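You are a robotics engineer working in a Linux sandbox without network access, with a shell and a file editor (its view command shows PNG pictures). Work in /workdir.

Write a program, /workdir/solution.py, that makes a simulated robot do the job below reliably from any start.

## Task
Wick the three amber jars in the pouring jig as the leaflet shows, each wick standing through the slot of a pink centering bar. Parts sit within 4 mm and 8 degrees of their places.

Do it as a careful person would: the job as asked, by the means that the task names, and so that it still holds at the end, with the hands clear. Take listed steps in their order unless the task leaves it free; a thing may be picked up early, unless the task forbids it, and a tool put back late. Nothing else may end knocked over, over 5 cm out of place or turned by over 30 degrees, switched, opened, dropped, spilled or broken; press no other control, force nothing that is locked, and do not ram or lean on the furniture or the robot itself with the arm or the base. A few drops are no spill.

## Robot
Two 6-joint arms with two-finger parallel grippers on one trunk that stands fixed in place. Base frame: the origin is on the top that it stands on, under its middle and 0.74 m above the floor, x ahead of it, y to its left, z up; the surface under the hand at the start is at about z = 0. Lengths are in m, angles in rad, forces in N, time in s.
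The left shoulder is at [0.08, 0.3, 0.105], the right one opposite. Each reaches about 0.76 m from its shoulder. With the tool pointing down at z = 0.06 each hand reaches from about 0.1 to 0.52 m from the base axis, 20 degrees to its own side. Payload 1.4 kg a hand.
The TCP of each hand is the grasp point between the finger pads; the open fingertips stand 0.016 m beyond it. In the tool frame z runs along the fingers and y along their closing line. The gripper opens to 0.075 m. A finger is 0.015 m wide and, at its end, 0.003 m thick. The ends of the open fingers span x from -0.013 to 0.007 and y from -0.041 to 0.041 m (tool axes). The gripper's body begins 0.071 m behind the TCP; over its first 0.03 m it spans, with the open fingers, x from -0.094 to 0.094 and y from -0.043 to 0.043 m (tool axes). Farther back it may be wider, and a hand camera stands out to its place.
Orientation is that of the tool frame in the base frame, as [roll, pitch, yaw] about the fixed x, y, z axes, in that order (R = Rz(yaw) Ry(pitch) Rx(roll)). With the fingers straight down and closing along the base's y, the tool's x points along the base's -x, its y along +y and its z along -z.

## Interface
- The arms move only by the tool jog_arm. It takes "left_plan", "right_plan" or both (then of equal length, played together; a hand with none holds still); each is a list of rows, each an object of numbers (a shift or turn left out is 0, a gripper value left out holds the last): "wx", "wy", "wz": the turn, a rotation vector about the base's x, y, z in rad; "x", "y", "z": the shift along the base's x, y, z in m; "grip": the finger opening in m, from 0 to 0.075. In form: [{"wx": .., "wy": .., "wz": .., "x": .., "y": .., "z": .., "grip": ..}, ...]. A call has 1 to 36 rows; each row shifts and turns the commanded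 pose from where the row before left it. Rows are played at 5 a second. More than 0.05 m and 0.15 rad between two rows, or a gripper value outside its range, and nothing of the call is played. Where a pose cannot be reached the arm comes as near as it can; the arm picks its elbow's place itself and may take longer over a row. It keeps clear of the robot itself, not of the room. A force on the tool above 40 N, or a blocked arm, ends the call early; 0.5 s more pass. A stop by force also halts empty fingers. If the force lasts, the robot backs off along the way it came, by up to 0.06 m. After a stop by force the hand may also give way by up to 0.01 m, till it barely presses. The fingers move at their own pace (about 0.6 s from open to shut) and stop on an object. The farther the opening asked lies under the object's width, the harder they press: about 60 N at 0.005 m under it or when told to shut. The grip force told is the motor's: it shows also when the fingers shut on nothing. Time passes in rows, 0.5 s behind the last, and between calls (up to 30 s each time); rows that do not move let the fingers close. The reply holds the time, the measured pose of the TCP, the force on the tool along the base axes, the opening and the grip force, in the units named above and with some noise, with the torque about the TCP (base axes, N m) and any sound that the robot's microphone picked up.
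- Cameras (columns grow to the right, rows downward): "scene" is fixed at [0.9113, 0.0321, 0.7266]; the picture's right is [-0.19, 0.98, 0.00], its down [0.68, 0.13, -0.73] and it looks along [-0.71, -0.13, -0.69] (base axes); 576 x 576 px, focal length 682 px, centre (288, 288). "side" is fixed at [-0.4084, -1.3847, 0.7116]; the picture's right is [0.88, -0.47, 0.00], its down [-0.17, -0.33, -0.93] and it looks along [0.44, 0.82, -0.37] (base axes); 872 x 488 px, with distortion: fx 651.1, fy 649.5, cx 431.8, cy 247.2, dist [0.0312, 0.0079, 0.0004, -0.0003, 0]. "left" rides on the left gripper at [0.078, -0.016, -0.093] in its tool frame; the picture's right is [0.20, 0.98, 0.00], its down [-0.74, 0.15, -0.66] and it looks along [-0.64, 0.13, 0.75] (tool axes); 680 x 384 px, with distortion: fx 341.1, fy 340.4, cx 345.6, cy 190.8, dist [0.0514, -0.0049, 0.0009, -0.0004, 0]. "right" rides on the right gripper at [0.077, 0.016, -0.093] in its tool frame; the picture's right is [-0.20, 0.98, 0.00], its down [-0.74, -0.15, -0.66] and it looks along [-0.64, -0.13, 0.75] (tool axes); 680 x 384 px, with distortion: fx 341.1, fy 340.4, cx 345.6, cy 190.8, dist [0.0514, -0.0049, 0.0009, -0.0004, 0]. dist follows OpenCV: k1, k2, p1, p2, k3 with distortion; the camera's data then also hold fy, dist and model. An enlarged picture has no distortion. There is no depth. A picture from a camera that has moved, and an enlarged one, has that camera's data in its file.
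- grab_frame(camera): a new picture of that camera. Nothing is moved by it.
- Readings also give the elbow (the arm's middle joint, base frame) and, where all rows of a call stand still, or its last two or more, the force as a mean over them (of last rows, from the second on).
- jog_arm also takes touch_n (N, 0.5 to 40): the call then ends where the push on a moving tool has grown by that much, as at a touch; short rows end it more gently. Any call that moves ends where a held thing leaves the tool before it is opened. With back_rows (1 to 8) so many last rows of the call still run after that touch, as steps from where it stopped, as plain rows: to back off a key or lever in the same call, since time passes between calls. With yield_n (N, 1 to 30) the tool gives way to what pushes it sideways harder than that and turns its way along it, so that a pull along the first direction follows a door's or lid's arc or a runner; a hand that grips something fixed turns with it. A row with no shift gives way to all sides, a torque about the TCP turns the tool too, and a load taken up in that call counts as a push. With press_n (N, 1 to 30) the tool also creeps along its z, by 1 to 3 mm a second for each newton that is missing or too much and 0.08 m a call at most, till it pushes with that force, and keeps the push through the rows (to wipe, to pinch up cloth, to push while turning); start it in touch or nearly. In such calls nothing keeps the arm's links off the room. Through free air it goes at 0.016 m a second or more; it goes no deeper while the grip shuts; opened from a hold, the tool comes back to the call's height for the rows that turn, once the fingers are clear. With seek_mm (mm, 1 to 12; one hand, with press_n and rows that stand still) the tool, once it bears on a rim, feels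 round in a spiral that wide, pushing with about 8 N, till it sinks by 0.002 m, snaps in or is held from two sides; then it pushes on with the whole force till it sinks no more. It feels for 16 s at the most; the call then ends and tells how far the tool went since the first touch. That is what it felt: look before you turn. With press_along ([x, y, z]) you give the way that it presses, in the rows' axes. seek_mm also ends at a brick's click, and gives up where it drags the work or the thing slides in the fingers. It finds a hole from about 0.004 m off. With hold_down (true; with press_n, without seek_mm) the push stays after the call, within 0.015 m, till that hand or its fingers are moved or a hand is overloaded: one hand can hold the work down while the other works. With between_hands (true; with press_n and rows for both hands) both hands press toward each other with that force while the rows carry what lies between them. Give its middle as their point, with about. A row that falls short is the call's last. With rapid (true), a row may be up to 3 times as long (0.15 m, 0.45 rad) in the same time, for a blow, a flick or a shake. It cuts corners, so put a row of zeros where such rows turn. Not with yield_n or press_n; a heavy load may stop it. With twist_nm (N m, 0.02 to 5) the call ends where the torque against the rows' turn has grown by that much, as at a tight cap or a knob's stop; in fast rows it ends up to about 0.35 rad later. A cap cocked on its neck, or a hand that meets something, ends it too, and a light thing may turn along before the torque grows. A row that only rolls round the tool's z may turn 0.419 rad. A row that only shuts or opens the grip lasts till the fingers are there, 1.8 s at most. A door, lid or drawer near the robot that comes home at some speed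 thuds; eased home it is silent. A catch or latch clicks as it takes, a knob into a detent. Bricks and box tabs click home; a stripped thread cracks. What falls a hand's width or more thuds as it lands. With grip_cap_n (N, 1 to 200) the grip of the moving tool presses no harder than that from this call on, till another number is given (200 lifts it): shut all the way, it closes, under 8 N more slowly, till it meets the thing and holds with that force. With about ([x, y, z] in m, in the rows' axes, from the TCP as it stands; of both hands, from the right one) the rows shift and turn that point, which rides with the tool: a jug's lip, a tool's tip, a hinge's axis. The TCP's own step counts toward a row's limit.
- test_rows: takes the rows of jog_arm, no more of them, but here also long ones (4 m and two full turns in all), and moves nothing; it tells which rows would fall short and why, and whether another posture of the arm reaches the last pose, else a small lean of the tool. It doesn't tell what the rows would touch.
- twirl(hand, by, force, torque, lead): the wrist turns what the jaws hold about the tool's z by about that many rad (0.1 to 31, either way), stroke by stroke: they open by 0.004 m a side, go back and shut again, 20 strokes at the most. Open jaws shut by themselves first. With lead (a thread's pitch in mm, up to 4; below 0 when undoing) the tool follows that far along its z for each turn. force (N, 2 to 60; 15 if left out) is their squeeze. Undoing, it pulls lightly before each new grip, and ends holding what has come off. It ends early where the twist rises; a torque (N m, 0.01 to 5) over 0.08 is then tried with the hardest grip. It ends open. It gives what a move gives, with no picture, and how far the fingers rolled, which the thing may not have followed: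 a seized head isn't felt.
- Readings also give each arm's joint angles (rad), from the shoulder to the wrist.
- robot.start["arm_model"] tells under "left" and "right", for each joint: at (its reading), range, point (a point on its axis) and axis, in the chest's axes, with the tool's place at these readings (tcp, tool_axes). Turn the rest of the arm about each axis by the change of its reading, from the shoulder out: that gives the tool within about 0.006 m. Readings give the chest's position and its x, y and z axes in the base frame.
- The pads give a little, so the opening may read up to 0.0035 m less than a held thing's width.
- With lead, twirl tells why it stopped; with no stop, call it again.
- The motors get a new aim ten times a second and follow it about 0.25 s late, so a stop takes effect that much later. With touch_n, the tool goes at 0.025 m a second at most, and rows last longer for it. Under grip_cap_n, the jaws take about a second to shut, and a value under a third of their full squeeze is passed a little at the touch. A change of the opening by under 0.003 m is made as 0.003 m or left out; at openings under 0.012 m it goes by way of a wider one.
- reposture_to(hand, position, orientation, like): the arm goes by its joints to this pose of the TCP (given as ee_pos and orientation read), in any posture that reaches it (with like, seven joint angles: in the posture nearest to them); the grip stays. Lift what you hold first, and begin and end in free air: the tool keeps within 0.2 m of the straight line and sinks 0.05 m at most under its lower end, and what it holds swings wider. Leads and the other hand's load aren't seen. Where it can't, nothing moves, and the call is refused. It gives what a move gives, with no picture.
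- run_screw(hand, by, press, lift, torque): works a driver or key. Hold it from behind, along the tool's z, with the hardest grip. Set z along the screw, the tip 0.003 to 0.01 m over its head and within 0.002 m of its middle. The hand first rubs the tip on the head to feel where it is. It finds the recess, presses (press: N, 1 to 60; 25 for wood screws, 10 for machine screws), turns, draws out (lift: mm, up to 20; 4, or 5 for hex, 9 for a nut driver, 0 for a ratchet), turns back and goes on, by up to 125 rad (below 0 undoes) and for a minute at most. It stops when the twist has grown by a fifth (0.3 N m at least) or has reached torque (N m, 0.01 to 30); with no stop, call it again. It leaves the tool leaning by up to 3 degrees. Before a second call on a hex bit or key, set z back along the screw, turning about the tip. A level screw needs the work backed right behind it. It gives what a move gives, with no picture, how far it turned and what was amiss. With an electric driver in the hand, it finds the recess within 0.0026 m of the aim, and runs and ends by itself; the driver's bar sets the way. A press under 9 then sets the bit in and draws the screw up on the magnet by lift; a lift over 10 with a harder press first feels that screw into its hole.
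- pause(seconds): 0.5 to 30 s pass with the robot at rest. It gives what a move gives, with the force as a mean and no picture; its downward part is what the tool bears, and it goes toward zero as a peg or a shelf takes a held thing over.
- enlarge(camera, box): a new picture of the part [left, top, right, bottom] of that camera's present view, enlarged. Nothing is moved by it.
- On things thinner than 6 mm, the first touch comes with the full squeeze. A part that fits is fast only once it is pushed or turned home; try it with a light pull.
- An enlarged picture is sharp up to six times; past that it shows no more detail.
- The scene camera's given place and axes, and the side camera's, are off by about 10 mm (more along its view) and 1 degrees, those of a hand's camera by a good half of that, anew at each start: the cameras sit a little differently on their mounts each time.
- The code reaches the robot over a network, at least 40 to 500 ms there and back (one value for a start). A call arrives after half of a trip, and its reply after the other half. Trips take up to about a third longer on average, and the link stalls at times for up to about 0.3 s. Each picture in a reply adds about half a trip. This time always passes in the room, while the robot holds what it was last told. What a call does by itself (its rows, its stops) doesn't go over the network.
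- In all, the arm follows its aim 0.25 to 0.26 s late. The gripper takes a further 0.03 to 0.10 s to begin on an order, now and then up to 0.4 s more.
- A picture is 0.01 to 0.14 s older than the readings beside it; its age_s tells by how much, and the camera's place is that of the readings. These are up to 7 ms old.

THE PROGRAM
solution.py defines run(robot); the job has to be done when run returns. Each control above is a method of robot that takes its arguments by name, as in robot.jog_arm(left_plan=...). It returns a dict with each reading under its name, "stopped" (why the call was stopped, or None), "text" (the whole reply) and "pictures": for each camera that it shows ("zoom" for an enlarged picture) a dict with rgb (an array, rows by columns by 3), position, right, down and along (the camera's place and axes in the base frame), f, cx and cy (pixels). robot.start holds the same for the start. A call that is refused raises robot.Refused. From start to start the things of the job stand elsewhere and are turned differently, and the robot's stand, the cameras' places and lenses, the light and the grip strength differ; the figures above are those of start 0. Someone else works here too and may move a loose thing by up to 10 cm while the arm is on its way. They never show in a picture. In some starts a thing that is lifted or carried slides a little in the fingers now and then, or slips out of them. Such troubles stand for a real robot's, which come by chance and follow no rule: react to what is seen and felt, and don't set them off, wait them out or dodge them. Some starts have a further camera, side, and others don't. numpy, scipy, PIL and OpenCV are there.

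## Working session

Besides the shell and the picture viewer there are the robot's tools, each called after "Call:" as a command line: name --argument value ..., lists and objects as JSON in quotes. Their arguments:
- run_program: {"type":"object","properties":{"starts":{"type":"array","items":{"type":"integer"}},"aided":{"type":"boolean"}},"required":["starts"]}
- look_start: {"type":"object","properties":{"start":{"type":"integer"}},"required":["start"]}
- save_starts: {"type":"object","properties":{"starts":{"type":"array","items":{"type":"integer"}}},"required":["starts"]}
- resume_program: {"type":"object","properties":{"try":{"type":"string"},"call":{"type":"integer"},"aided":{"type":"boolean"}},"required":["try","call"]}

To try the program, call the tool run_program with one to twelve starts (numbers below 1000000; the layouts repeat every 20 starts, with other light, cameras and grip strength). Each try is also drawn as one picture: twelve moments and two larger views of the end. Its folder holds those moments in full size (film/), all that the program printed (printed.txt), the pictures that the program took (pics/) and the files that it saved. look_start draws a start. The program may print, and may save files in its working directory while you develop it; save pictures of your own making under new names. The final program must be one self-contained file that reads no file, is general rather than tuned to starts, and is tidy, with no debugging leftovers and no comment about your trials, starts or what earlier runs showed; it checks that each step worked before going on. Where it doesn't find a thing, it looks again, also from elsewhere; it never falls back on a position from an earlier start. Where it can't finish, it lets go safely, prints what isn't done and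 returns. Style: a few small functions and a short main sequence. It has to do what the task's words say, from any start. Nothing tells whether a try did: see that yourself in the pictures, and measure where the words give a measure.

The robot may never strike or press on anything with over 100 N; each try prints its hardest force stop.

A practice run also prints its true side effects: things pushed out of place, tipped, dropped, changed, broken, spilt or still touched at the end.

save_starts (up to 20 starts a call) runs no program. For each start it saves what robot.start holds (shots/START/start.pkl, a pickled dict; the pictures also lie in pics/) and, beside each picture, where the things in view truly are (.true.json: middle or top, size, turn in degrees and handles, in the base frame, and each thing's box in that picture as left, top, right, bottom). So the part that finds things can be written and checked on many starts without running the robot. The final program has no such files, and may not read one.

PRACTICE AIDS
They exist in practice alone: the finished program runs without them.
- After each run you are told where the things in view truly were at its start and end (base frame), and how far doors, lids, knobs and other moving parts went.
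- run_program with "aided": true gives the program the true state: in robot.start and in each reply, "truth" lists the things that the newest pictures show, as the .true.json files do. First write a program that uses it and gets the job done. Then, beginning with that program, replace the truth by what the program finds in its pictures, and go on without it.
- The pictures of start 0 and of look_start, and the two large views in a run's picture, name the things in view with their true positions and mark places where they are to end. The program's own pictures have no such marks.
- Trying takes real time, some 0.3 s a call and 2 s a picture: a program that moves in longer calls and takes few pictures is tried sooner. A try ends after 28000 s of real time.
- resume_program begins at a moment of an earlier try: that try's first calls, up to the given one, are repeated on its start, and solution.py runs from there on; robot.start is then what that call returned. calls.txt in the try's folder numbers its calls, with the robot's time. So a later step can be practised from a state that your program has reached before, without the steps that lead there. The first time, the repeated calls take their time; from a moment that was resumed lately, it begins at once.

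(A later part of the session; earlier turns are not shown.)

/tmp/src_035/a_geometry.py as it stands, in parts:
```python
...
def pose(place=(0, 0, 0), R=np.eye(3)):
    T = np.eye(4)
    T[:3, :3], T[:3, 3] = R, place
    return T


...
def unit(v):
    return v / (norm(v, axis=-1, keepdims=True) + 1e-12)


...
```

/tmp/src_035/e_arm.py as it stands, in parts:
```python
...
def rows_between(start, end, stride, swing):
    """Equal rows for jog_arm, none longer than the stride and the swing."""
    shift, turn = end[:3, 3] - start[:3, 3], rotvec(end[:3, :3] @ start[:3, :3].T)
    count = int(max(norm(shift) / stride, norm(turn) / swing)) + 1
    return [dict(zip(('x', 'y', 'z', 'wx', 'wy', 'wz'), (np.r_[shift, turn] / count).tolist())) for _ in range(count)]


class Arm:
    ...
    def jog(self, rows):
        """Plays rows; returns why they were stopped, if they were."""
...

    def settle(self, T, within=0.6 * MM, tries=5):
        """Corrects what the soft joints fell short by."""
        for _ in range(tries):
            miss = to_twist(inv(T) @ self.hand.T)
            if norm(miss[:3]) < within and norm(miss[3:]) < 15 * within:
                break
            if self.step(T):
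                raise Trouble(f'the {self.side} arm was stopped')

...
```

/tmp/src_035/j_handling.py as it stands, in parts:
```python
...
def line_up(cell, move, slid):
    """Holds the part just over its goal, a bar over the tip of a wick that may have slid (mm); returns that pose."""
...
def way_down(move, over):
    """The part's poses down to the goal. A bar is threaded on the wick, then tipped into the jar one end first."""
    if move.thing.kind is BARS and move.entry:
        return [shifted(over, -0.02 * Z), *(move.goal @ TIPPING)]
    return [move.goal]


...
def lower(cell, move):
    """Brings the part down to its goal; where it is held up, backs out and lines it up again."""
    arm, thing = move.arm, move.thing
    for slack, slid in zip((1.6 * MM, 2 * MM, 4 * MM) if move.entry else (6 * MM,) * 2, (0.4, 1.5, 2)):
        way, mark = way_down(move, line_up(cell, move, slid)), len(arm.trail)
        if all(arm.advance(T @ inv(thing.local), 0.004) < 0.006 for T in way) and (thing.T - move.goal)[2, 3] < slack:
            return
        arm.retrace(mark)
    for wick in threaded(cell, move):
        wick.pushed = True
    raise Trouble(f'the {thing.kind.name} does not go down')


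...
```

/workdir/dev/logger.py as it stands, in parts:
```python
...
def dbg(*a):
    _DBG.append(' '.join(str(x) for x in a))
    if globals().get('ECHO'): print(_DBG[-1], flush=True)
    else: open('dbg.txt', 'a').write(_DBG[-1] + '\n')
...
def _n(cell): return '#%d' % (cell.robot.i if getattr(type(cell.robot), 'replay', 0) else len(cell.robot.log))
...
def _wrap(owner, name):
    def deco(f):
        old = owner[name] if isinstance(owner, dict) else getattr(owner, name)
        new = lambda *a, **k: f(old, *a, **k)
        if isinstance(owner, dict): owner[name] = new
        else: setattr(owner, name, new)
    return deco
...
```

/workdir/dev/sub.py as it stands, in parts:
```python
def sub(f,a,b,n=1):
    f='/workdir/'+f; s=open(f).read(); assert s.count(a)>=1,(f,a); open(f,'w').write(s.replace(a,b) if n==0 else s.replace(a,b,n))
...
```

```bash
cd /workdir; cat src/k_main.py; cat dev/t54.py; cat dev/logger.py; cat dev/recorder.py; cat dev/finals.py
```

```text
# ---------------------------------------------------------------- the job

def misfit(thing, place):
    """How far a thing is from a place, as a share of what is allowed; its height and its angle count for more."""
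    off = inv(place) @ thing.T
    tilt = np.arccos(np.clip(off[2, 2], -1, 1))
    turn = 0 if thing.kind is JARS else np.arcsin(min(1, abs(off[1, 0])))
    return max(norm(off[:3, 3] * (1, 1, 1.3)) / 0.004, 1.3 * np.hypot(tilt, turn) / (8 * DEG))


def seated(thing, place):
    """Whether it is well within what is allowed; once it has been set in again, less to spare will do."""
    return not thing.pushed and misfit(thing, place) < 0.6 + 0.15 * np.clip(thing.seatings, 1, 3)


def pending(cell, kind):
    """The things of a kind that are not in a place, and the places that lack one."""
    things, places = cell.all(kind), cell.places(kind)
    return ([thing for thing in things if not any(seated(thing, place) for place in places)],
            [place for place in places if not any(seated(thing, place) for thing in things)])


def take_stock(cell, near):
    """Looks for the things that are not accounted for: near where they were given up, then all over the table."""
    views = [cell.refresh(arm) for arm in cell.arms] if near else []
    for arm in cell.arms if cell.surveys else []:
        views += cell.park(arm)
    if near:
        around = cell.doubted[-1] * (X + Y) + np.array(ring(0.11, 0.01, 8) + ring(0.09, 0.09, 8))
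        views += cell.overview() + cell.zooms(around)
        spots = SPOTS[norm(SPOTS[:, None, :2] - np.array(cell.doubted)[-3:, :2], axis=2).min(1) < 0.13]
        find_all(cell, views, spots)
    if len(cell.things) < 9:
        find_all(cell, views + cell.survey(), SPOTS)
    cell.ghosts.clear()


def inspect(cell):
    """Measures everything once more, with the hands clear."""
    for arm in cell.arms:
        cell.park(arm)
    for place in cell.places(JARS):
        things = cell.at(place)
        for thing in things:
            thing.loosen(1)
        for thing, score in zip(things, cell.look(cell.arms[0], things)):
            if score < CLEAR:
                cell.forget(thing)
                raise Trouble(f'a {thing.kind.name} does not show in its place')


def next_kind(cell):
    return next((kind for kind in KINDS if pending(cell, kind)[1]), None)


def proceed(cell, failures):
    """Makes the next move of the job, from what is seen now: jars first, then wicks, then bars."""
    unload(cell)
    if len(cell.things) < 9 and (failures or cell.surveys < 3):
        take_stock(cell, near=bool(cell.doubted) and failures < 3)
    kind = next_kind(cell)
    if kind:
        move = plan(cell, kind, *pending(cell, kind))
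        approach(cell, move)
        pick(cell, move)
        put(cell, move)
    if not next_kind(cell):
        inspect(cell)


def withdraw(cell):
    """Leaves the hands empty and clear of the work."""
    unload(cell)
    for arm in cell.arms:
        cell.park(arm)


def attempt(step, cell, *arguments):
    """Runs a step and tells whether it went through; the pose that it failed at is shunned from then on."""
    try:
        step(cell, *arguments)
        return True
    except (Trouble, cell.robot.Refused) as trouble:
        print('Trouble:', trouble)
        cell.shunned.append(cell.aim)
        return False


def work(cell):
    """Goes on till the job is done or too many moves in a row have failed."""
    failures = 0
    for _ in range(50):
        failures = 0 if attempt(proceed, cell, failures) else failures + 1
        if failures > 7 or not failures and not next_kind(cell):
            break
    any(attempt(withdraw, cell) for _ in range(3))


def report(cell):
    for kind in KINDS:
        left = len(pending(cell, kind)[1]) if cell.jig else 3
        print(f'Not done: {left} of the 3 {kind.name}s not in place.' if left else f'All {kind.name}s are in place.')


def run(robot):
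    cell = Cell(robot)
    if attempt(Cell.start, cell):
        work(cell)
    report(cell)
"""release jump against the push built up since the last look"""
from tools import *
rows=[]
for d in sorted(sum([glob.glob('/workdir/runs/%s*'%a) for a in sys.argv[1:]],[])):
    log=pickle.load(open(d+'/log.pkl','rb'))['log']; shut={'left':False,'right':False}
    for i,(name,kw,r) in enumerate(log):
        if name!='jog_arm' or not isinstance(r,dict): continue
        side=list(kw)[0][:-5]; plan=kw[side+'_plan']
        if 'grip' not in plan[0]: continue
        if plan[0]['grip']>0 and shut[side]:
            k=i-1; C=np.zeros(3)
            while log[k][0]=='jog_arm' and 'grip' not in log[k][1].get(side+'_plan',[{'grip':0}])[0]:
                C+=sum(np.array([p.get(a,0) for a in 'xyz']) for p in log[k][1][side+'_plan']); k-=1
            while side+'_ee_pos' not in log[k][2]: k-=1
            p=lambda j:np.array(log[j][2][side+'_ee_pos'])
            D=C-(p(i-1)-p(k)); J=p(i)-p(i-1); F=np.array(log[i-1][2][side+'_contact_force'])
            if i-k>3: rows.append(np.r_[log[i-1][2][side+'_finger_gap'],D,J,F/1000]*1000)
        shut[side]=plan[0]['grip']==0
r=np.array(rows); n=np.linalg.norm
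for name,lo,hi in (('wick',-1,5),('bar',15,30),('jar',45,70)):
    a=r[(r[:,0]>lo)&(r[:,0]<hi)]; print(name,len(a),'D pct',np.percentile(n(a[:,1:4],axis=1),(25,50,75,90,100)),'J pct',np.percentile(n(a[:,4:7],axis=1),(25,50,75,90,100)))
    for row in a[np.argsort(-n(a[:,4:7],axis=1))][:8 if name=='bar' else 3]: print('   D',row[1:4].round(1),'J',row[4:7].round(1),'F',row[7:].round(0))
    for lo,hi in ((0,2),(2,4),(4,6),(6,9),(9,13),(13,40)):
        b=a[(n(a[:,1:4],axis=1)>=lo)&(n(a[:,1:4],axis=1)<hi)]
        if len(b): print('   |D| %d..%d n%d  J mean %.1f max %.1f'%(lo,hi,len(b),n(b[:,4:7],axis=1).mean(),n(b[:,4:7],axis=1).max()))

# ---- dev only: log to dbg.txt
_DBG = []
def dbg(*a):
    _DBG.append(' '.join(str(x) for x in a))
    if globals().get('ECHO'): print(_DBG[-1], flush=True)
    else: open('dbg.txt', 'a').write(_DBG[-1] + '\n')
_NAMES = {'amber jar': 'jar', 'wooden wick': 'wick', 'centering bar': 'bar'}
def _n(cell): return '#%d' % (cell.robot.i if getattr(type(cell.robot), 'replay', 0) else len(cell.robot.log))
def _truth(cell):
    tr = cell.robot.truth or []
    for t in tr:
        if t['name'] == 'pouring jig': cell._jig = t['centre']
    return tr
def _err(cell, thing):
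    tr = _truth(cell)
    if not hasattr(cell, '_jig'): return ''
    j = cell._jig
    T = np.array([[0, 1, 0, j[0]], [-1, 0, 0, j[1]], [0, 0, 1, 0.012], [0, 0, 0, 1.]]) @ inv(cell.jig.T) @ thing.T
    ts = [t for t in tr if _NAMES.get(t['name']) == thing.kind.name]
    if not ts: return 'unseen'
    t = min(ts, key=lambda t: norm(T[:3, 3] - t['centre'])); d = (T[:3, 3] - t['centre']) * 1000
    if norm(d) > 25: return 'FAR(%.0f %.0f %.0f)' % tuple(T[:3, 3] * 1000)
    yaw = np.degrees(np.arctan2(T[1, 0], T[0, 0])); tilt = np.degrees(np.arccos(np.clip(T[2, 2], -1, 1)))
    return 'err(%.1f %.1f %.1f' % tuple(d) + ('' if thing.kind is JARS else ' y%.0f' % ((yaw - t['yaw'] + 90) % 180 - 90)) + ' t%.0f/%d z%.0f)' % (tilt, t['tilt'], t['centre'][2] * 1000)
def _tw(T): return '[%.1f %.1f %.1f|%.1f %.1f %.1f]' % tuple(to_twist(T) / ([MM] * 3 + [DEG] * 3))
def _wrap(owner, name):
    def deco(f):
        old = owner[name] if isinstance(owner, dict) else getattr(owner, name)
        new = lambda *a, **k: f(old, *a, **k)
        if isinstance(owner, dict): owner[name] = new
        else: setattr(owner, name, new)
    return deco
@_wrap(Cell, 'look')
def _(old, cell, arm, things, *a, **k):
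    h0, l0, n0 = arm.hand.T, [t.local for t in things], _n(cell)
    r = old(cell, arm, things, *a, **k)
    dbg(n0, '  look hand', _tw(inv(h0) @ arm.hand.T), *['| %s %.2f %s %s' % (t.kind.name, s, _err(cell, t), 'held' + _tw(t.local @ t.grasp.T) if t.parent else 'd' + _tw(inv(l) @ t.local)) for t, s, l in zip(things, r, l0)])
    return r
@_wrap(Cell, 'fix')
def _(old, cell, arm, view, q):
    h0 = view.parent.T; r = old(cell, arm, view, q); _truth(cell)
    dbg(_n(cell), '  fix', r, _tw(inv(h0) @ view.parent.T)); return r
@_wrap(Arm, 'advance')
def _(old, arm, T, *a, **k):
    n0 = _n(arm.cell)
    r = old(arm, T, *a, **k); dbg(n0, _n(arm.cell), '  advance short %.1f' % (r / MM), _tw(inv(T) @ arm.hand.T)); return r
@_wrap(Arm, 'settle')
def _(old, arm, T, *a, **k):
    n0 = _n(arm.cell)
    r = old(arm, T, *a, **k); dbg(n0, _n(arm.cell), '  settle', _tw(inv(T) @ arm.hand.T)); return r
@_wrap(Arm, 'grip')
def _(old, arm, gap, *a, **k):
    h0 = arm.hand.T
    r = old(arm, gap, *a, **k); dbg(_n(arm.cell), '  grip %.1f -> %.1f' % (gap / MM, arm.gap / MM), _tw(inv(h0) @ arm.hand.T)); return r
@_wrap(Arm, 'jog')
def _(old, arm, *a, **k):
    r = old(arm, *a, **k)
    if r: dbg(_n(arm.cell), '  STOPPED', r)
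    return r
@_wrap(globals(), 'plan')
def _(old, cell, kind, *a):
    m = old(cell, kind, *a)
    dbg(_n(cell), 'PLAN', m.arm.side, m.thing.kind.name, (m.thing.T[:3, 3] * 1000).round(), '->', (m.goal[:3, 3] * 1000).round(), 'relay' * (not m.entry), 'g%d cost %.1f' % ((m.thing.kind.grasps + m.thing.kind.helpers).index(m.grasp), m.cost)); return m
@_wrap(globals(), 'find')
def _(old, cell, kind, views, spots):
    known = cell.all(kind); r = old(cell, kind, views, spots)
    if len(known) < 3: dbg(_n(cell), 'FIND', kind.name, len(known), '->', len(cell.all(kind)), *[_err(cell, t) for t in cell.all(kind) if t not in known])
    return r
_tinit = Trouble.__init__
def _trouble(self, *a):
    _tinit(self, *a); dbg('TROUBLE', *a)
Trouble.__init__ = _trouble
_SNAPS = []
def _snap(cell, what, arm, things=()):
    gi = lambda t: None if t.grasp is None else (t.kind.grasps + t.kind.helpers).index(t.grasp)
    _SNAPS.append(dict(n=int(_n(cell)[1:]), what=what, arm=cell.arms.index(arm), focus=[cell.things.index(t) for t in things],
        arms=[dict(q=a.q, gap=a.gap, errors=a.chain.errors, cov=a.chain.cov, mount=a.mount, reading=a.reading) for a in cell.arms],
        things=[dict(kind=KINDS.index(t.kind), local=t.local, prior=t.prior, cov=t.cov, level=t.level, grasp=gi(t),
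                     held=[i for i, a in enumerate(cell.arms) if a.load is t]) for t in cell.things],
        scene_ok=None in cell.cameras, greys={k: list(v) for k, v in cell.greys.items()}, jig=cell.jig.T, scene=(cell.scene.prior, cell.scene.cov), truejig=getattr(cell, '_jig', None)))
@_wrap(Cell, 'look')
def _(old, cell, arm, things, *a, **k):
    _snap(cell, 'look', arm, things); return old(cell, arm, things, *a, **k)
@_wrap(Cell, 'refresh')
def _(old, cell, arm):
    _snap(cell, 'refresh', arm); return old(cell, arm)
@_wrap(Cell, 'view')
def _(old, cell, *a, **k):
    v = old(cell, *a, **k)
    if v: v.n = int(_n(cell)[1:]) - 1
    return v
_SHAPES = {id(v): k for k, v in globals().items() if isinstance(v, Shape)} | {id(v): k for k, v in FINGERS.items()}
@_wrap(globals(), 'find_in_places')
def _(old, cell, kind, views):
    if kind is JARS:
        _snap(cell, 'find', cell.arms[0]); _SNAPS[-1].update(doubted=list(cell.doubted), views=[(v.n, v.T, [(_SHAPES[id(b.shape)], b.T) for b in v.blockers]) for v in views], whites=[v.white for v in views])
    known = cell.all(kind); old(cell, kind, views)
    if len(cell.all(kind)) > len(known): dbg(_n(cell), 'FOUND IN PLACE', kind.name, *[_err(cell, t) for t in cell.all(kind) if t not in known])

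# ---- dev only
import pickle, time, traceback
np.set_printoptions(precision=1, suppress=True, linewidth=200)
class Recorder:
    def __init__(self, robot):
        self._r, self.start, self.Refused, self.log, self.truth = robot, robot.start, robot.Refused, [], robot.start.get('truth')
    def __getattr__(self, name):
        def call(**kw):
            try: r = getattr(self._r, name)(**kw)
            except self.Refused as e:
                self.log.append((name, kw, str(e))); raise
            k = {a: b for a, b in r.items() if a != 'pictures'}
            k['pictures'] = {c: {a: b for a, b in p.items() if a != 'rgb'} for c, p in (r.get('pictures') or {}).items()}
            self.log.append((name, kw, k))
            if r.get('truth'): self.truth = r['truth']
            return r
        return call
_run = run
def run(robot):
    if type(robot).__name__ == 'Replay': return _run(robot)
    rec = Recorder(robot)
    try: _run(rec)
    except Exception: traceback.print_exc()
    finally:
        pickle.dump(dict(start=robot.start, log=rec.log, snaps=globals().get('_SNAPS')), open('log.pkl', 'wb'))
        print('cpu %.0f s, calls %d, pictures %d' % (time.process_time(), len(rec.log), sum(1 for e in rec.log if e[0] in ('grab_frame', 'enlarge'))))
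"""finals.py RUN..: the last true pose of each part, against its place."""
from tools import *
for d in sorted(sum([glob.glob('/workdir/runs/%s*'%a) for a in sys.argv[1:]],[])):
    if not os.path.exists(d+'/log.pkl'): continue
    log=pickle.load(open(d+'/log.pkl','rb'))['log']; last={}; jig=None
    for e in log:
        if not isinstance(e[2],dict): continue
        for t in e[2].get('truth') or []:
            if t['name']=='pouring jig': jig=np.array(t['centre'])
        if jig is None or not e[2].get('pictures'): continue
        for t in e[2].get('truth') or []:
            if t['name'] in NAMES:
                off=(np.array(t['centre'])-jig)[:2]*1000; k=round(off[1]/88)
                if abs(k)<2 and abs(off[0])<15 and abs(off[1]-88*k)<15: last[NAMES[t['name']],k]=(off[0],off[1]-88*k,t['centre'][2]*1000,(t['yaw']%180)-90,t['tilt'])
    print(os.path.basename(d),' | '.join(' '.join('%.1f/y%d/t%d'%(np.hypot(*last[n,k][:2]),last[n,k][3],last[n,k][4]) if (n,k) in last else '-' for k in (-1,0,1)) for n in ('wick','bar')))
```

```bash
cd /workdir/dev; export OMP_NUM_THREADS=1; python3 t54.py 030 031 032 033 034 035; cat sum.py
```

```text
wick 163 D pct [1.24 1.67 2.18 2.82 5.45] J pct [0.43 0.65 0.99 1.29 3.03]
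   D [-0.2 -0.  -1.5] J [ 0.4  0.2 -3. ] F [1. 2. 6.]
   D [ 0.8 -0.7 -0.9] J [ 0.9 -0.1 -1.7] F [ 0. -0.  0.]
   D [ 0.6  0.4 -1.3] J [-0.7 -0.4 -1.6] F [-1. -1.  6.]
   |D| 0..2 n105  J mean 0.7 max 3.0
   |D| 2..4 n57  J mean 0.7 max 1.7
   |D| 4..6 n1  J mean 0.5 max 0.5
bar 177 D pct [ 1.92  2.52  3.24  4.46 20.3 ] J pct [ 0.59  0.97  1.56  2.17 10.01]
   D [ -8.2 -16.   -9.5] J [-3.6 -6.3 -6.9] F [ 0. -1. 17.]
   D [ -2.9  -5.4 -12.5] J [-1.7 -3.  -8.2] F [-1. -3. 13.]
   D [-1.5 -5.6 -8.7] J [-1.1 -3.3 -5.3] F [-2. -2. 12.]
   D [-2.6 -0.9 -5.9] J [-1.8 -2.1 -5.2] F [-2. -0. 16.]
   D [-1.   4.6 -3.3] J [-0.6  2.9 -3.1] F [-1.  1.  8.]
   D [ 0.6 -1.7 -2.9] J [ 0.9 -1.2 -3.3] F [-1.  2.  9.]
   D [-1.3 -3.4 -5.8] J [-1.1 -2.2 -2.6] F [-0. -2.  0.]
   D [ 0.2 -1.2 -4. ] J [-1.  -1.1 -2.7] F [-1.  0.  7.]
   |D| 0..2 n54  J mean 0.8 max 2.4
   |D| 2..4 n98  J mean 1.1 max 3.6
   |D| 4..6 n16  J mean 1.8 max 4.3
   |D| 6..9 n5  J mean 2.8 max 5.9
   |D| 9..13 n2  J mean 4.1 max 6.3
   |D| 13..40 n2  J mean 9.5 max 10.0
jar 149 D pct [2.22 2.87 3.55 4.3  6.14] J pct [0.62 1.12 1.76 2.38 3.87]
   D [ 2.4 -1.7 -4.2] J [ 1.3 -1.3 -3.4] F [-1. -1.  8.]
   D [ 0.8 -1.9 -4.6] J [ 0.1  0.3 -3.7] F [ 0. -0.  9.]
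   D [ 0.6 -1.9 -2.2] J [ 0.1 -2.1 -2. ] F [ 0. -2.  7.]
   |D| 0..2 n27  J mean 1.1 max 2.4
   |D| 2..4 n96  J mean 1.3 max 2.9
   |D| 4..6 n24  J mean 1.5 max 3.9
   |D| 6..9 n2  J mean 1.7 max 2.5
"""Summary of runs: python3 sum.py 011"""
import sys,glob,re,os
for d in sorted(glob.glob('/workdir/runs/%s*'%sys.argv[1])):
    L=open(d+'/dbg.txt').read().split('\n') if os.path.exists(d+'/dbg.txt') else []
    o=[];n=''
    for l in L:
        if l.startswith('#'): n=l.split()[0]
        if 'PLAN' in l: w=l.split(); o.append(w[2][0].upper()+w[3][0]+('*' if 'relay' in l else ''))
        elif 'CHAOS' in l: o.append('CHAOS')
        elif 'TROUBLE' in l: o.append('[%s %s]'%(n,l[8:]))
        elif 'STOPPED' in l and 'left the tool' not in l: o.append('{%s}'%l[:90])
        elif 'FIND' in l and ('FAR' in l or '-> 3' not in l): o.append('<%s>'%l[:110])
        elif 'advance' in l and float(l.split('short')[1].split()[0])>2.5: o.append('(%s short %s)'%(n,l.split('short')[1].split()[0]))
    print(os.path.basename(d),' '.join(o))
```

```bash
cd /workdir; cat > /tmp/e1.py <<'EOF'
import sys; sys.path.insert(0,'/workdir/dev')
from sub import sub
sub('src/e_arm.py','''    def settle(self, T, within''','''    def ease(self, mark, start):
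        """Takes back most of what those steps asked beyond the way made since the start, lest the hand spring off."""
        push = sum(np.array([row[axis] for axis in 'xyz']) for row in self.trail[mark:]) - (self.reading - start)[:3, 3]
        if norm(push) > 0.0045:
            self.jog(rows_between(pose(push), pose(0.003 * unit(push)), 0.004, 1))

    def settle(self, T, within''')
sub('src/j_handling.py','''        way, mark = way_down(move, line_up(cell, move, slid)), len(arm.trail)
''','''        way, mark, start = way_down(move, line_up(cell, move, slid)), len(arm.trail), arm.reading
''')
sub('src/j_handling.py','''< slack:
            return
''','''< slack:
            return arm.ease(mark, start)
''')
EOF
python3 /tmp/e1.py; diff -r src /tmp/src_035; cat >> dev/logger.py <<'EOF'
@_wrap(Arm, 'ease')
def _(old, arm, mark, start):
    h0, n0 = arm.hand.T, _n(arm.cell)
    push = sum(np.array([row[axis] for axis in 'xyz']) for row in arm.trail[mark:]) - (arm.reading - start)[:3, 3]
    old(arm, mark, start)
    if n0 != _n(arm.cell): dbg(n0, '  EASE', push * 1000, 'moved', (arm.hand.T - h0)[:3, 3] * 1000, arm.force)
EOF
./build.sh dev/logger.py dev/recorder.py; awk 'length>120' src/*.py
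```

```text
diff -r src/e_arm.py /tmp/src_035/e_arm.py
137,142d136
<     def ease(self, mark, start):
<         """Takes back most of what those steps asked beyond the way made since the start, lest the hand spring off."""
<         push = sum(np.array([row[axis] for axis in 'xyz']) for row in self.trail[mark:]) - (self.reading - start)[:3, 3]
<         if norm(push) > 0.0045:
<             self.jog(rows_between(pose(push), pose(0.003 * unit(push)), 0.004, 1))
< 
diff -r src/j_handling.py /tmp/src_035/j_handling.py
109c109
<         way, mark, start = way_down(move, line_up(cell, move, slid)), len(arm.trail), arm.reading
---
>         way, mark = way_down(move, line_up(cell, move, slid)), len(arm.trail)
111c111
<             return arm.ease(mark, start)
---
>             return
1848 solution.py
```

Call:
run_program --starts '[261,263,265,269,270,276,278,279]' --aided true

```text
start 261: the program ran to its end; ended at 830 s after 813 calls; force stops 0; side effects: none; picture: runs/036_start261/film.png
truly, at the start (base frame, m): amber jar middle [0.313, 0.177, 0.042], turned 3.0 degrees; wooden wick middle [0.395, -0.035, 0.058], turned -82.0 degrees; centering bar middle [0.19, -0.126, 0.011], turned -145.0 degrees; amber jar middle [0.449, 0.036, 0.042], turned -156.0 degrees; wooden wick middle [0.395, -0.095, 0.058], turned -100.0 degrees; centering bar middle [0.193, -0.331, 0.012], turned -43.0 degrees; amber jar middle [0.471, -0.124, 0.042], turned -139.0 degrees; wooden wick middle [0.395, -0.155, 0.058], turned -87.0 degrees; centering bar middle [0.44, -0.224, 0.02], turned -2.0 degrees; yellow tea towel middle [0.363, -0.492, 0.008], its own corners [[0.211, -0.447, 0.001], [0.213, -0.578, 0.001], [0.258, -0.537, 0.006], [0.424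, -0.384, 0.001]], 35% lying open; wicking board middle [0.355, -0.07, 0.01], turned -90.0 degrees; pouring jig middle [0.28, -0.07, 0.023], turned -90.0 degrees; leaflet middle [0.63, -0.086, 0.133], turned -92.0 degrees
truly, at the end (base frame, m): amber jar middle [0.28, 0.017, 0.048], turned -32.0 degrees; wooden wick middle [0.281, 0.018, 0.069], turned -89.0 degrees; centering bar middle [0.281, -0.159, 0.081], turned -90.0 degrees; amber jar middle [0.28, -0.071, 0.048], turned -150.0 degrees; wooden wick middle [0.28, -0.07, 0.069], turned -90.0 degrees; centering bar middle [0.28, 0.017, 0.081], turned 90.0 degrees; amber jar middle [0.28, -0.159, 0.048], turned -114.0 degrees; wooden wick middle [0.28, -0.159, 0.069], turned -88.0 degrees; centering bar middle [0.28, -0.071, 0.081], turned 90.0 degrees; yellow tea towel middle [0.363, -0.492, 0.008], its own corners [[0.211, -0.447, 0.001], [0.213, -0.578, 0.001], [0.258, -0.537, 0.006], [0.424, -0.384, 0.001]], 35% lying open; wicking board middle [0.355, -0.07, 0.01], turned -90.0 degrees; leaflet middle [0.63, -0.086, 0.133], turned -92.0 degrees; pouring jig middle [0.28, -0.07, 0.023], turned -90.0 degrees
All jars are in place.
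All wicks are in place.
All bars are in place.
cpu 120 s, calls 813, pictures 245

start 263: the program ran to its end; ended at 1272 s after 714 calls; force stops 0; side effects: none; picture: runs/036_start263/film.png
truly, at the start (base frame, m): amber jar middle [0.135, 0.008, 0.03], turned 134.0 degrees; wooden wick middle [0.345, 0.015, 0.058], turned -82.0 degrees; centering bar middle [0.266, -0.24, 0.02], turned -179.0 degrees; amber jar middle [0.332, 0.092, 0.042], turned 72.0 degrees; wooden wick middle [0.345, -0.045, 0.058], turned -100.0 degrees; centering bar middle [0.147, -0.169, 0.008], turned 83.0 degrees; amber jar middle [0.428, -0.056, 0.042], turned -100.0 degrees; wooden wick middle [0.345, -0.105, 0.058], turned -87.0 degrees; centering bar middle [0.409, -0.23, 0.02], turned -99.0 degrees; yellow tea towel middle [0.313, -0.442, 0.008], its own corners [[0.161, -0.397, 0.001], [0.163, -0.528, 0.001], [0.208, -0.487, 0.006], [0.374, -0.334, 0.001]], 35% lying open; wicking board middle [0.305, -0.02, 0.01], turned -90.0 degrees; leaflet middle [0.58, -0.034, 0.133], turned -91.0 degrees; pouring jig middle [0.23, -0.02, 0.023], turned -90.0 degrees
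truly, at the end (base frame, m): amber jar middle [0.231, -0.108, 0.048], turned 103.0 degrees; wooden wick middle [0.229, 0.068, 0.069], turned -91.0 degrees; centering bar middle [0.266, -0.24, 0.02], turned -179.0 degrees; amber jar middle [0.23, 0.068, 0.048], turned 83.0 degrees; wooden wick middle [0.336, -0.17, 0.058], turned -66.0 degrees; centering bar middle [0.147, -0.169, 0.008], turned 83.0 degrees; amber jar middle [0.23, -0.02, 0.048], turned -38.0 degrees; wooden wick middle [0.229, -0.021, 0.069], turned -89.0 degrees; centering bar middle [0.409, -0.23, 0.02], turned -99.0 degrees; yellow tea towel middle [0.313, -0.442, 0.008], its own corners [[0.161, -0.397, 0.001], [0.163, -0.528, 0.001], [0.208, -0.487, 0.006], [0.374, -0.334, 0.001]], 35% lying open; wicking board middle [0.305, -0.02, 0.01], turned -90.0 degrees; leaflet middle [0.58, -0.034, 0.133], turned -91.0 degrees; pouring jig middle [0.23, -0.02, 0.023], turned -90.0 degrees
Trouble: the wick does not sit in the fingers as it was gripped
Trouble: a wick is not where it was
Trouble: a wick is not where it was
Trouble: the wick does not sit in the fingers as it was gripped
Trouble: the wick does not sit in the fingers as it was gripped
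Trouble: the wick does not sit in the fingers as it was gripped
Trouble: the wick does not sit in the fingers as it was gripped
Trouble: no wick can be taken where it lies
Trouble: the wick does not sit in the fingers as it was gripped
Trouble: no wick can be taken where it lies
Trouble: the wick does not sit in the fingers as it was gripped
All jars are in place.
Not done: 1 of the 3 wicks not in place.
Not done: 3 of the 3 bars not in place.
cpu 210 s, calls 714, pictures 276

start 265: the program ran to its end; ended at 922 s after 806 calls; force stops 0; side effects: none; picture: runs/036_start265/film.png
truly, at the start (base frame, m): amber jar middle [0.285, 0.23, 0.042], turned -90.0 degrees; wooden wick middle [0.395, 0.065, 0.058], turned -82.0 degrees; centering bar middle [0.306, -0.19, 0.02], turned -176.0 degrees; amber jar middle [0.455, 0.192, 0.042], turned 55.0 degrees; wooden wick middle [0.395, 0.005, 0.058], turned -100.0 degrees; centering bar middle [0.191, -0.209, 0.011], turned 50.0 degrees; amber jar middle [0.352, 0.315, 0.03], turned 85.0 degrees; wooden wick middle [0.395, -0.055, 0.058], turned -87.0 degrees; centering bar middle [0.412, -0.138, 0.02], turned 93.0 degrees; yellow tea towel middle [0.363, -0.392, 0.008], its own corners [[0.211, -0.347, 0.001], [0.213, -0.478, 0.001], [0.258, -0.437, 0.006], [0.424, -0.284, 0.001]], 35% lying open; wicking board middle [0.355, 0.03, 0.01], turned -90.0 degrees; pouring jig middle [0.28, 0.03, 0.023], turned -90.0 degrees; leaflet middle [0.63, -0.008, 0.133], turned -91.0 degrees
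truly, at the end (base frame, m): amber jar middle [0.28, 0.031, 0.048], turned -125.0 degrees; wooden wick middle [0.281, 0.118, 0.069], turned -89.0 degrees; centering bar middle [0.281, 0.119, 0.081], turned -90.0 degrees; amber jar middle [0.28, 0.119, 0.048], turned 17.0 degrees; wooden wick middle [0.28, 0.03, 0.069], turned -91.0 degrees; centering bar middle [0.28, 0.031, 0.081], turned 90.0 degrees; amber jar middle [0.28, -0.059, 0.048], turned 22.0 degrees; wooden wick middle [0.281, -0.059, 0.069], turned -90.0 degrees; centering bar middle [0.28, -0.059, 0.081], turned 90.0 degrees; yellow tea towel middle [0.363, -0.392, 0.008], its own corners [[0.211, -0.347, 0.001], [0.213, -0.478, 0.001], [0.258, -0.437, 0.006], [0.424, -0.284, 0.001]], 35% lying open; leaflet middle [0.63, -0.008, 0.133], turned -91.0 degrees; wicking board middle [0.355, 0.03, 0.01], turned -90.0 degrees; pouring jig middle [0.28, 0.03, 0.023], turned -90.0 degrees
All jars are in place.
All wicks are in place.
All bars are in place.
cpu 121 s, calls 806, pictures 254

start 269: the program ran to its end; ended at 753 s after 707 calls; force stops 0; side effects: none; picture: runs/036_start269/film.png
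truly, at the start (base frame, m): amber jar middle [0.266, 0.229, 0.042], turned -90.0 degrees; wooden wick middle [0.345, 0.015, 0.058], turned -82.0 degrees; centering bar middle [0.23, -0.22, 0.02], turned -87.0 degrees; amber jar middle [0.327, 0.112, 0.042], turned -120.0 degrees; wooden wick middle [0.345, -0.045, 0.058], turned -100.0 degrees; centering bar middle [0.169, -0.225, 0.02], turned 105.0 degrees; amber jar middle [0.327, -0.18, 0.042], turned 103.0 degrees; wooden wick middle [0.345, -0.105, 0.058], turned -87.0 degrees; centering bar middle [0.386, -0.056, 0.02], turned -95.0 degrees; yellow tea towel middle [0.313, -0.442, 0.008], its own corners [[0.161, -0.397, 0.001], [0.163, -0.528, 0.001], [0.208, -0.487, 0.006], [0.374, -0.334, 0.001]], 35% lying open; wicking board middle [0.305, -0.02, 0.01], turned -90.0 degrees; leaflet middle [0.581, -0.026, 0.133], turned -89.0 degrees; pouring jig middle [0.23, -0.02, 0.023], turned -90.0 degrees
truly, at the end (base frame, m): amber jar middle [0.23, -0.021, 0.048], turned -141.0 degrees; wooden wick middle [0.23, 0.068, 0.069], turned -90.0 degrees; centering bar middle [0.23, -0.109, 0.081], turned -90.0 degrees; amber jar middle [0.23, 0.069, 0.048], turned -137.0 degrees; wooden wick middle [0.231, -0.108, 0.069], turned -90.0 degrees; centering bar middle [0.231, -0.021, 0.081], turned 90.0 degrees; amber jar middle [0.23, -0.109, 0.048], turned 103.0 degrees; wooden wick middle [0.231, -0.02, 0.069], turned -90.0 degrees; centering bar middle [0.231, 0.069, 0.081], turned -90.0 degrees; yellow tea towel middle [0.313, -0.442, 0.008], its own corners [[0.161, -0.397, 0.001], [0.163, -0.528, 0.001], [0.208, -0.487, 0.006], [0.374, -0.334, 0.001]], 35% lying open; wicking board middle [0.305, -0.02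, 0.01], turned -90.0 degrees; leaflet middle [0.581, -0.026, 0.133], turned -89.0 degrees; pouring jig middle [0.23, -0.02, 0.023], turned -90.0 degrees
All jars are in place.
All wicks are in place.
All bars are in place.
cpu 101 s, calls 707, pictures 223

start 270: the program ran to its end; ended at 735 s after 641 calls; force stops 0; side effects: none; picture: runs/036_start270/film.png
truly, at the start (base frame, m): amber jar middle [0.307, 0.211, 0.042], turned 89.0 degrees; wooden wick middle [0.395, 0.065, 0.058], turned -82.0 degrees; centering bar middle [0.324, -0.249, 0.008], turned 166.0 degrees; amber jar middle [0.385, 0.23, 0.042], turned -90.0 degrees; wooden wick middle [0.395, 0.005, 0.058], turned -100.0 degrees; centering bar middle [0.2, -0.179, 0.015], turned -162.0 degrees; amber jar middle [0.475, 0.197, 0.042], turned 164.0 degrees; wooden wick middle [0.395, -0.055, 0.058], turned -87.0 degrees; centering bar middle [0.409, -0.209, 0.02], turned 115.0 degrees; yellow tea towel middle [0.363, -0.392, 0.008], its own corners [[0.211, -0.347, 0.001], [0.213, -0.478, 0.001], [0.258, -0.437, 0.006], [0.424, -0.284, 0.001]], 35% lying open; wicking board middle [0.355, 0.03, 0.01], turned -90.0 degrees; pouring jig middle [0.28, 0.03, 0.023], turned -90.0 degrees; leaflet middle [0.626, 0.027, 0.133], turned -91.0 degrees
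truly, at the end (base frame, m): amber jar middle [0.281, 0.117, 0.048], turned 58.0 degrees; wooden wick middle [0.28, 0.118, 0.069], turned -90.0 degrees; centering bar middle [0.281, 0.117, 0.081], turned -90.0 degrees; amber jar middle [0.28, 0.029, 0.048], turned -131.0 degrees; wooden wick middle [0.28, 0.03, 0.069], turned -90.0 degrees; centering bar middle [0.28, -0.059, 0.081], turned -90.0 degrees; amber jar middle [0.281, -0.059, 0.048], turned 113.0 degrees; wooden wick middle [0.281, -0.059, 0.069], turned -90.0 degrees; centering bar middle [0.281, 0.029, 0.081], turned -90.0 degrees; yellow tea towel middle [0.363, -0.392, 0.008], its own corners [[0.211, -0.347, 0.001], [0.213, -0.478, 0.001], [0.258, -0.437, 0.006], [0.424, -0.284, 0.001]], 35% lying open; wicking board middle [0.355, 0.03, 0.01], turned -90.0 degrees; leaflet middle [0.626, 0.027, 0.133], turned -91.0 degrees; pouring jig middle [0.28, 0.03, 0.023], turned -90.0 degrees
All jars are in place.
All wicks are in place.
All bars are in place.
cpu 99 s, calls 641, pictures 216

start 276: the program ran to its end; ended at 691 s after 699 calls; force stops 0; side effects: none; picture: runs/036_start276/film.png
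truly, at the start (base frame, m): amber jar middle [0.323, 0.215, 0.042], turned 95.0 degrees; wooden wick middle [0.395, 0.065, 0.058], turned -82.0 degrees; centering bar middle [0.313, -0.249, 0.008], turned -17.0 degrees; amber jar middle [0.351, 0.316, 0.03], turned -93.0 degrees; wooden wick middle [0.395, 0.005, 0.058], turned -100.0 degrees; centering bar middle [0.194, -0.216, 0.008], turned -83.0 degrees; amber jar middle [0.446, 0.154, 0.042], turned 150.0 degrees; wooden wick middle [0.395, -0.055, 0.058], turned -87.0 degrees; centering bar middle [0.456, -0.155, 0.02], turned 77.0 degrees; yellow tea towel middle [0.363, -0.392, 0.008], its own corners [[0.211, -0.347, 0.001], [0.213, -0.478, 0.001], [0.258, -0.437, 0.006], [0.424, -0.284, 0.001]], 35% lying open; wicking board middle [0.355, 0.03, 0.01], turned -90.0 degrees; pouring jig middle [0.28, 0.03, 0.023], turned -90.0 degrees; leaflet middle [0.618, 0.049, 0.133], turned -89.0 degrees
truly, at the end (base frame, m): amber jar middle [0.28, 0.029, 0.048], turned 74.0 degrees; wooden wick middle [0.282, 0.119, 0.069], turned -89.0 degrees; centering bar middle [0.281, -0.059, 0.081], turned 90.0 degrees; amber jar middle [0.28, 0.119, 0.048], turned -141.0 degrees; wooden wick middle [0.279, 0.03, 0.069], turned -89.0 degrees; centering bar middle [0.281, 0.119, 0.081], turned -90.0 degrees; amber jar middle [0.28, -0.059, 0.048], turned 108.0 degrees; wooden wick middle [0.28, -0.058, 0.069], turned -91.0 degrees; centering bar middle [0.28, 0.029, 0.081], turned 90.0 degrees; yellow tea towel middle [0.363, -0.392, 0.008], its own corners [[0.211, -0.347, 0.001], [0.213, -0.478, 0.001], [0.258, -0.437, 0.006], [0.424, -0.284, 0.001]], 35% lying open; wicking board middle [0.355, 0.03, 0.01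], turned -90.0 degrees; leaflet middle [0.618, 0.049, 0.133], turned -89.0 degrees; pouring jig middle [0.28, 0.03, 0.023], turned -90.0 degrees
All jars are in place.
All wicks are in place.
All bars are in place.
cpu 105 s, calls 699, pictures 212

start 278: the program ran to its end; ended at 690 s after 593 calls; force stops 0; side effects: none; picture: runs/036_start278/film.png
truly, at the start (base frame, m): amber jar middle [0.285, 0.13, 0.042], turned -90.0 degrees; wooden wick middle [0.395, -0.035, 0.058], turned -82.0 degrees; centering bar middle [0.34, -0.271, 0.02], turned 119.0 degrees; amber jar middle [0.45, 0.099, 0.042], turned 167.0 degrees; wooden wick middle [0.395, -0.095, 0.058], turned -100.0 degrees; centering bar middle [0.185, -0.159, 0.008], turned -63.0 degrees; amber jar middle [0.366, 0.052, 0.042], turned 178.0 degrees; wooden wick middle [0.395, -0.155, 0.058], turned -87.0 degrees; centering bar middle [0.448, -0.062, 0.02], turned 79.0 degrees; yellow tea towel middle [0.363, -0.492, 0.008], its own corners [[0.211, -0.447, 0.001], [0.213, -0.578, 0.001], [0.258, -0.537, 0.006], [0.424, -0.384, 0.001]], 35% lying open; wicking board middle [0.355, -0.07, 0.01], turned -90.0 degrees; pouring jig middle [0.28, -0.07, 0.023], turned -90.0 degrees; leaflet middle [0.623, -0.094, 0.133], turned -88.0 degrees; orange t-shirt middle [0.131, 0.628, 0.032], its own corners (two of the hem, then the upper outer ends) [[0.135, 0.549, 0.001], [0.127, 0.621, 0.001], [0.229, 0.677, 0.001], [0.054, 0.573, 0.001]], the middle of its top edge [0.153, 0.712, 0.005], 20% lying open
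truly, at the end (base frame, m): amber jar middle [0.281, 0.018, 0.048], turned -92.0 degrees; wooden wick middle [0.281, 0.017, 0.069], turned -89.0 degrees; centering bar middle [0.281, -0.159, 0.081], turned -90.0 degrees; amber jar middle [0.28, -0.071, 0.048], turned 128.0 degrees; wooden wick middle [0.28, -0.07, 0.069], turned -90.0 degrees; centering bar middle [0.282, 0.018, 0.081], turned -90.0 degrees; amber jar middle [0.28, -0.159, 0.048], turned 174.0 degrees; wooden wick middle [0.28, -0.159, 0.069], turned -88.0 degrees; centering bar middle [0.28, -0.071, 0.081], turned 90.0 degrees; yellow tea towel middle [0.363, -0.492, 0.008], its own corners [[0.211, -0.447, 0.001], [0.213, -0.578, 0.001], [0.258, -0.537, 0.006], [0.424, -0.384, 0.001]], 35% lying open; leaflet middle [0.623, -0.094, 0.133], turned -88.0 degrees; wicking board middle [0.355, -0.07, 0.01], turned -90.0 degrees; pouring jig middle [0.28, -0.07, 0.023], turned -90.0 degrees
All jars are in place.
All wicks are in place.
All bars are in place.
cpu 100 s, calls 593, pictures 196

start 279: the program ran to its end; ended at 738 s after 739 calls; force stops 0; side effects: none; picture: runs/036_start279/film.png
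truly, at the start (base frame, m): amber jar middle [0.254, 0.346, 0.038], turned 85.0 degrees; wooden wick middle [0.345, 0.115, 0.058], turned -82.0 degrees; centering bar middle [0.167, -0.191, 0.008], turned -11.0 degrees; amber jar middle [0.371, 0.207, 0.042], turned 165.0 degrees; wooden wick middle [0.345, 0.055, 0.058], turned -100.0 degrees; centering bar middle [0.281, -0.15, 0.02], turned -77.0 degrees; amber jar middle [0.37, -0.132, 0.042], turned -170.0 degrees; wooden wick middle [0.345, -0.005, 0.058], turned -87.0 degrees; centering bar middle [0.424, 0.028, 0.02], turned 168.0 degrees; yellow tea towel middle [0.313, -0.342, 0.008], its own corners [[0.161, -0.297, 0.001], [0.163, -0.428, 0.001], [0.208, -0.387, 0.006], [0.374, -0.234, 0.001]], 35% lying open; wicking board middle [0.305, 0.08, 0.01], turned -90.0 degrees; leaflet middle [0.582, 0.077, 0.133], turned -91.0 degrees; pouring jig middle [0.23, 0.08, 0.023], turned -90.0 degrees
truly, at the end (base frame, m): amber jar middle [0.23, 0.169, 0.048], turned 8.0 degrees; wooden wick middle [0.23, 0.168, 0.069], turned -90.0 degrees; centering bar middle [0.23, -0.009, 0.081], turned 90.0 degrees; amber jar middle [0.23, 0.079, 0.048], turned 114.0 degrees; wooden wick middle [0.23, 0.08, 0.069], turned -90.0 degrees; centering bar middle [0.229, 0.079, 0.081], turned -90.0 degrees; amber jar middle [0.23, -0.009, 0.048], turned -143.0 degrees; wooden wick middle [0.231, -0.008, 0.069], turned -91.0 degrees; centering bar middle [0.23, 0.169, 0.081], turned 90.0 degrees; yellow tea towel middle [0.313, -0.342, 0.008], its own corners [[0.161, -0.297, 0.001], [0.163, -0.428, 0.001], [0.208, -0.387, 0.006], [0.374, -0.234, 0.001]], 35% lying open; wicking board middle [0.305, 0.08, 0.01], turned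 -90.0 degrees; pouring jig middle [0.23, 0.08, 0.023], turned -90.0 degrees; leaflet middle [0.582, 0.077, 0.133], turned -91.0 degrees
All jars are in place.
All wicks are in place.
All bars are in place.
cpu 104 s, calls 739, pictures 204
```

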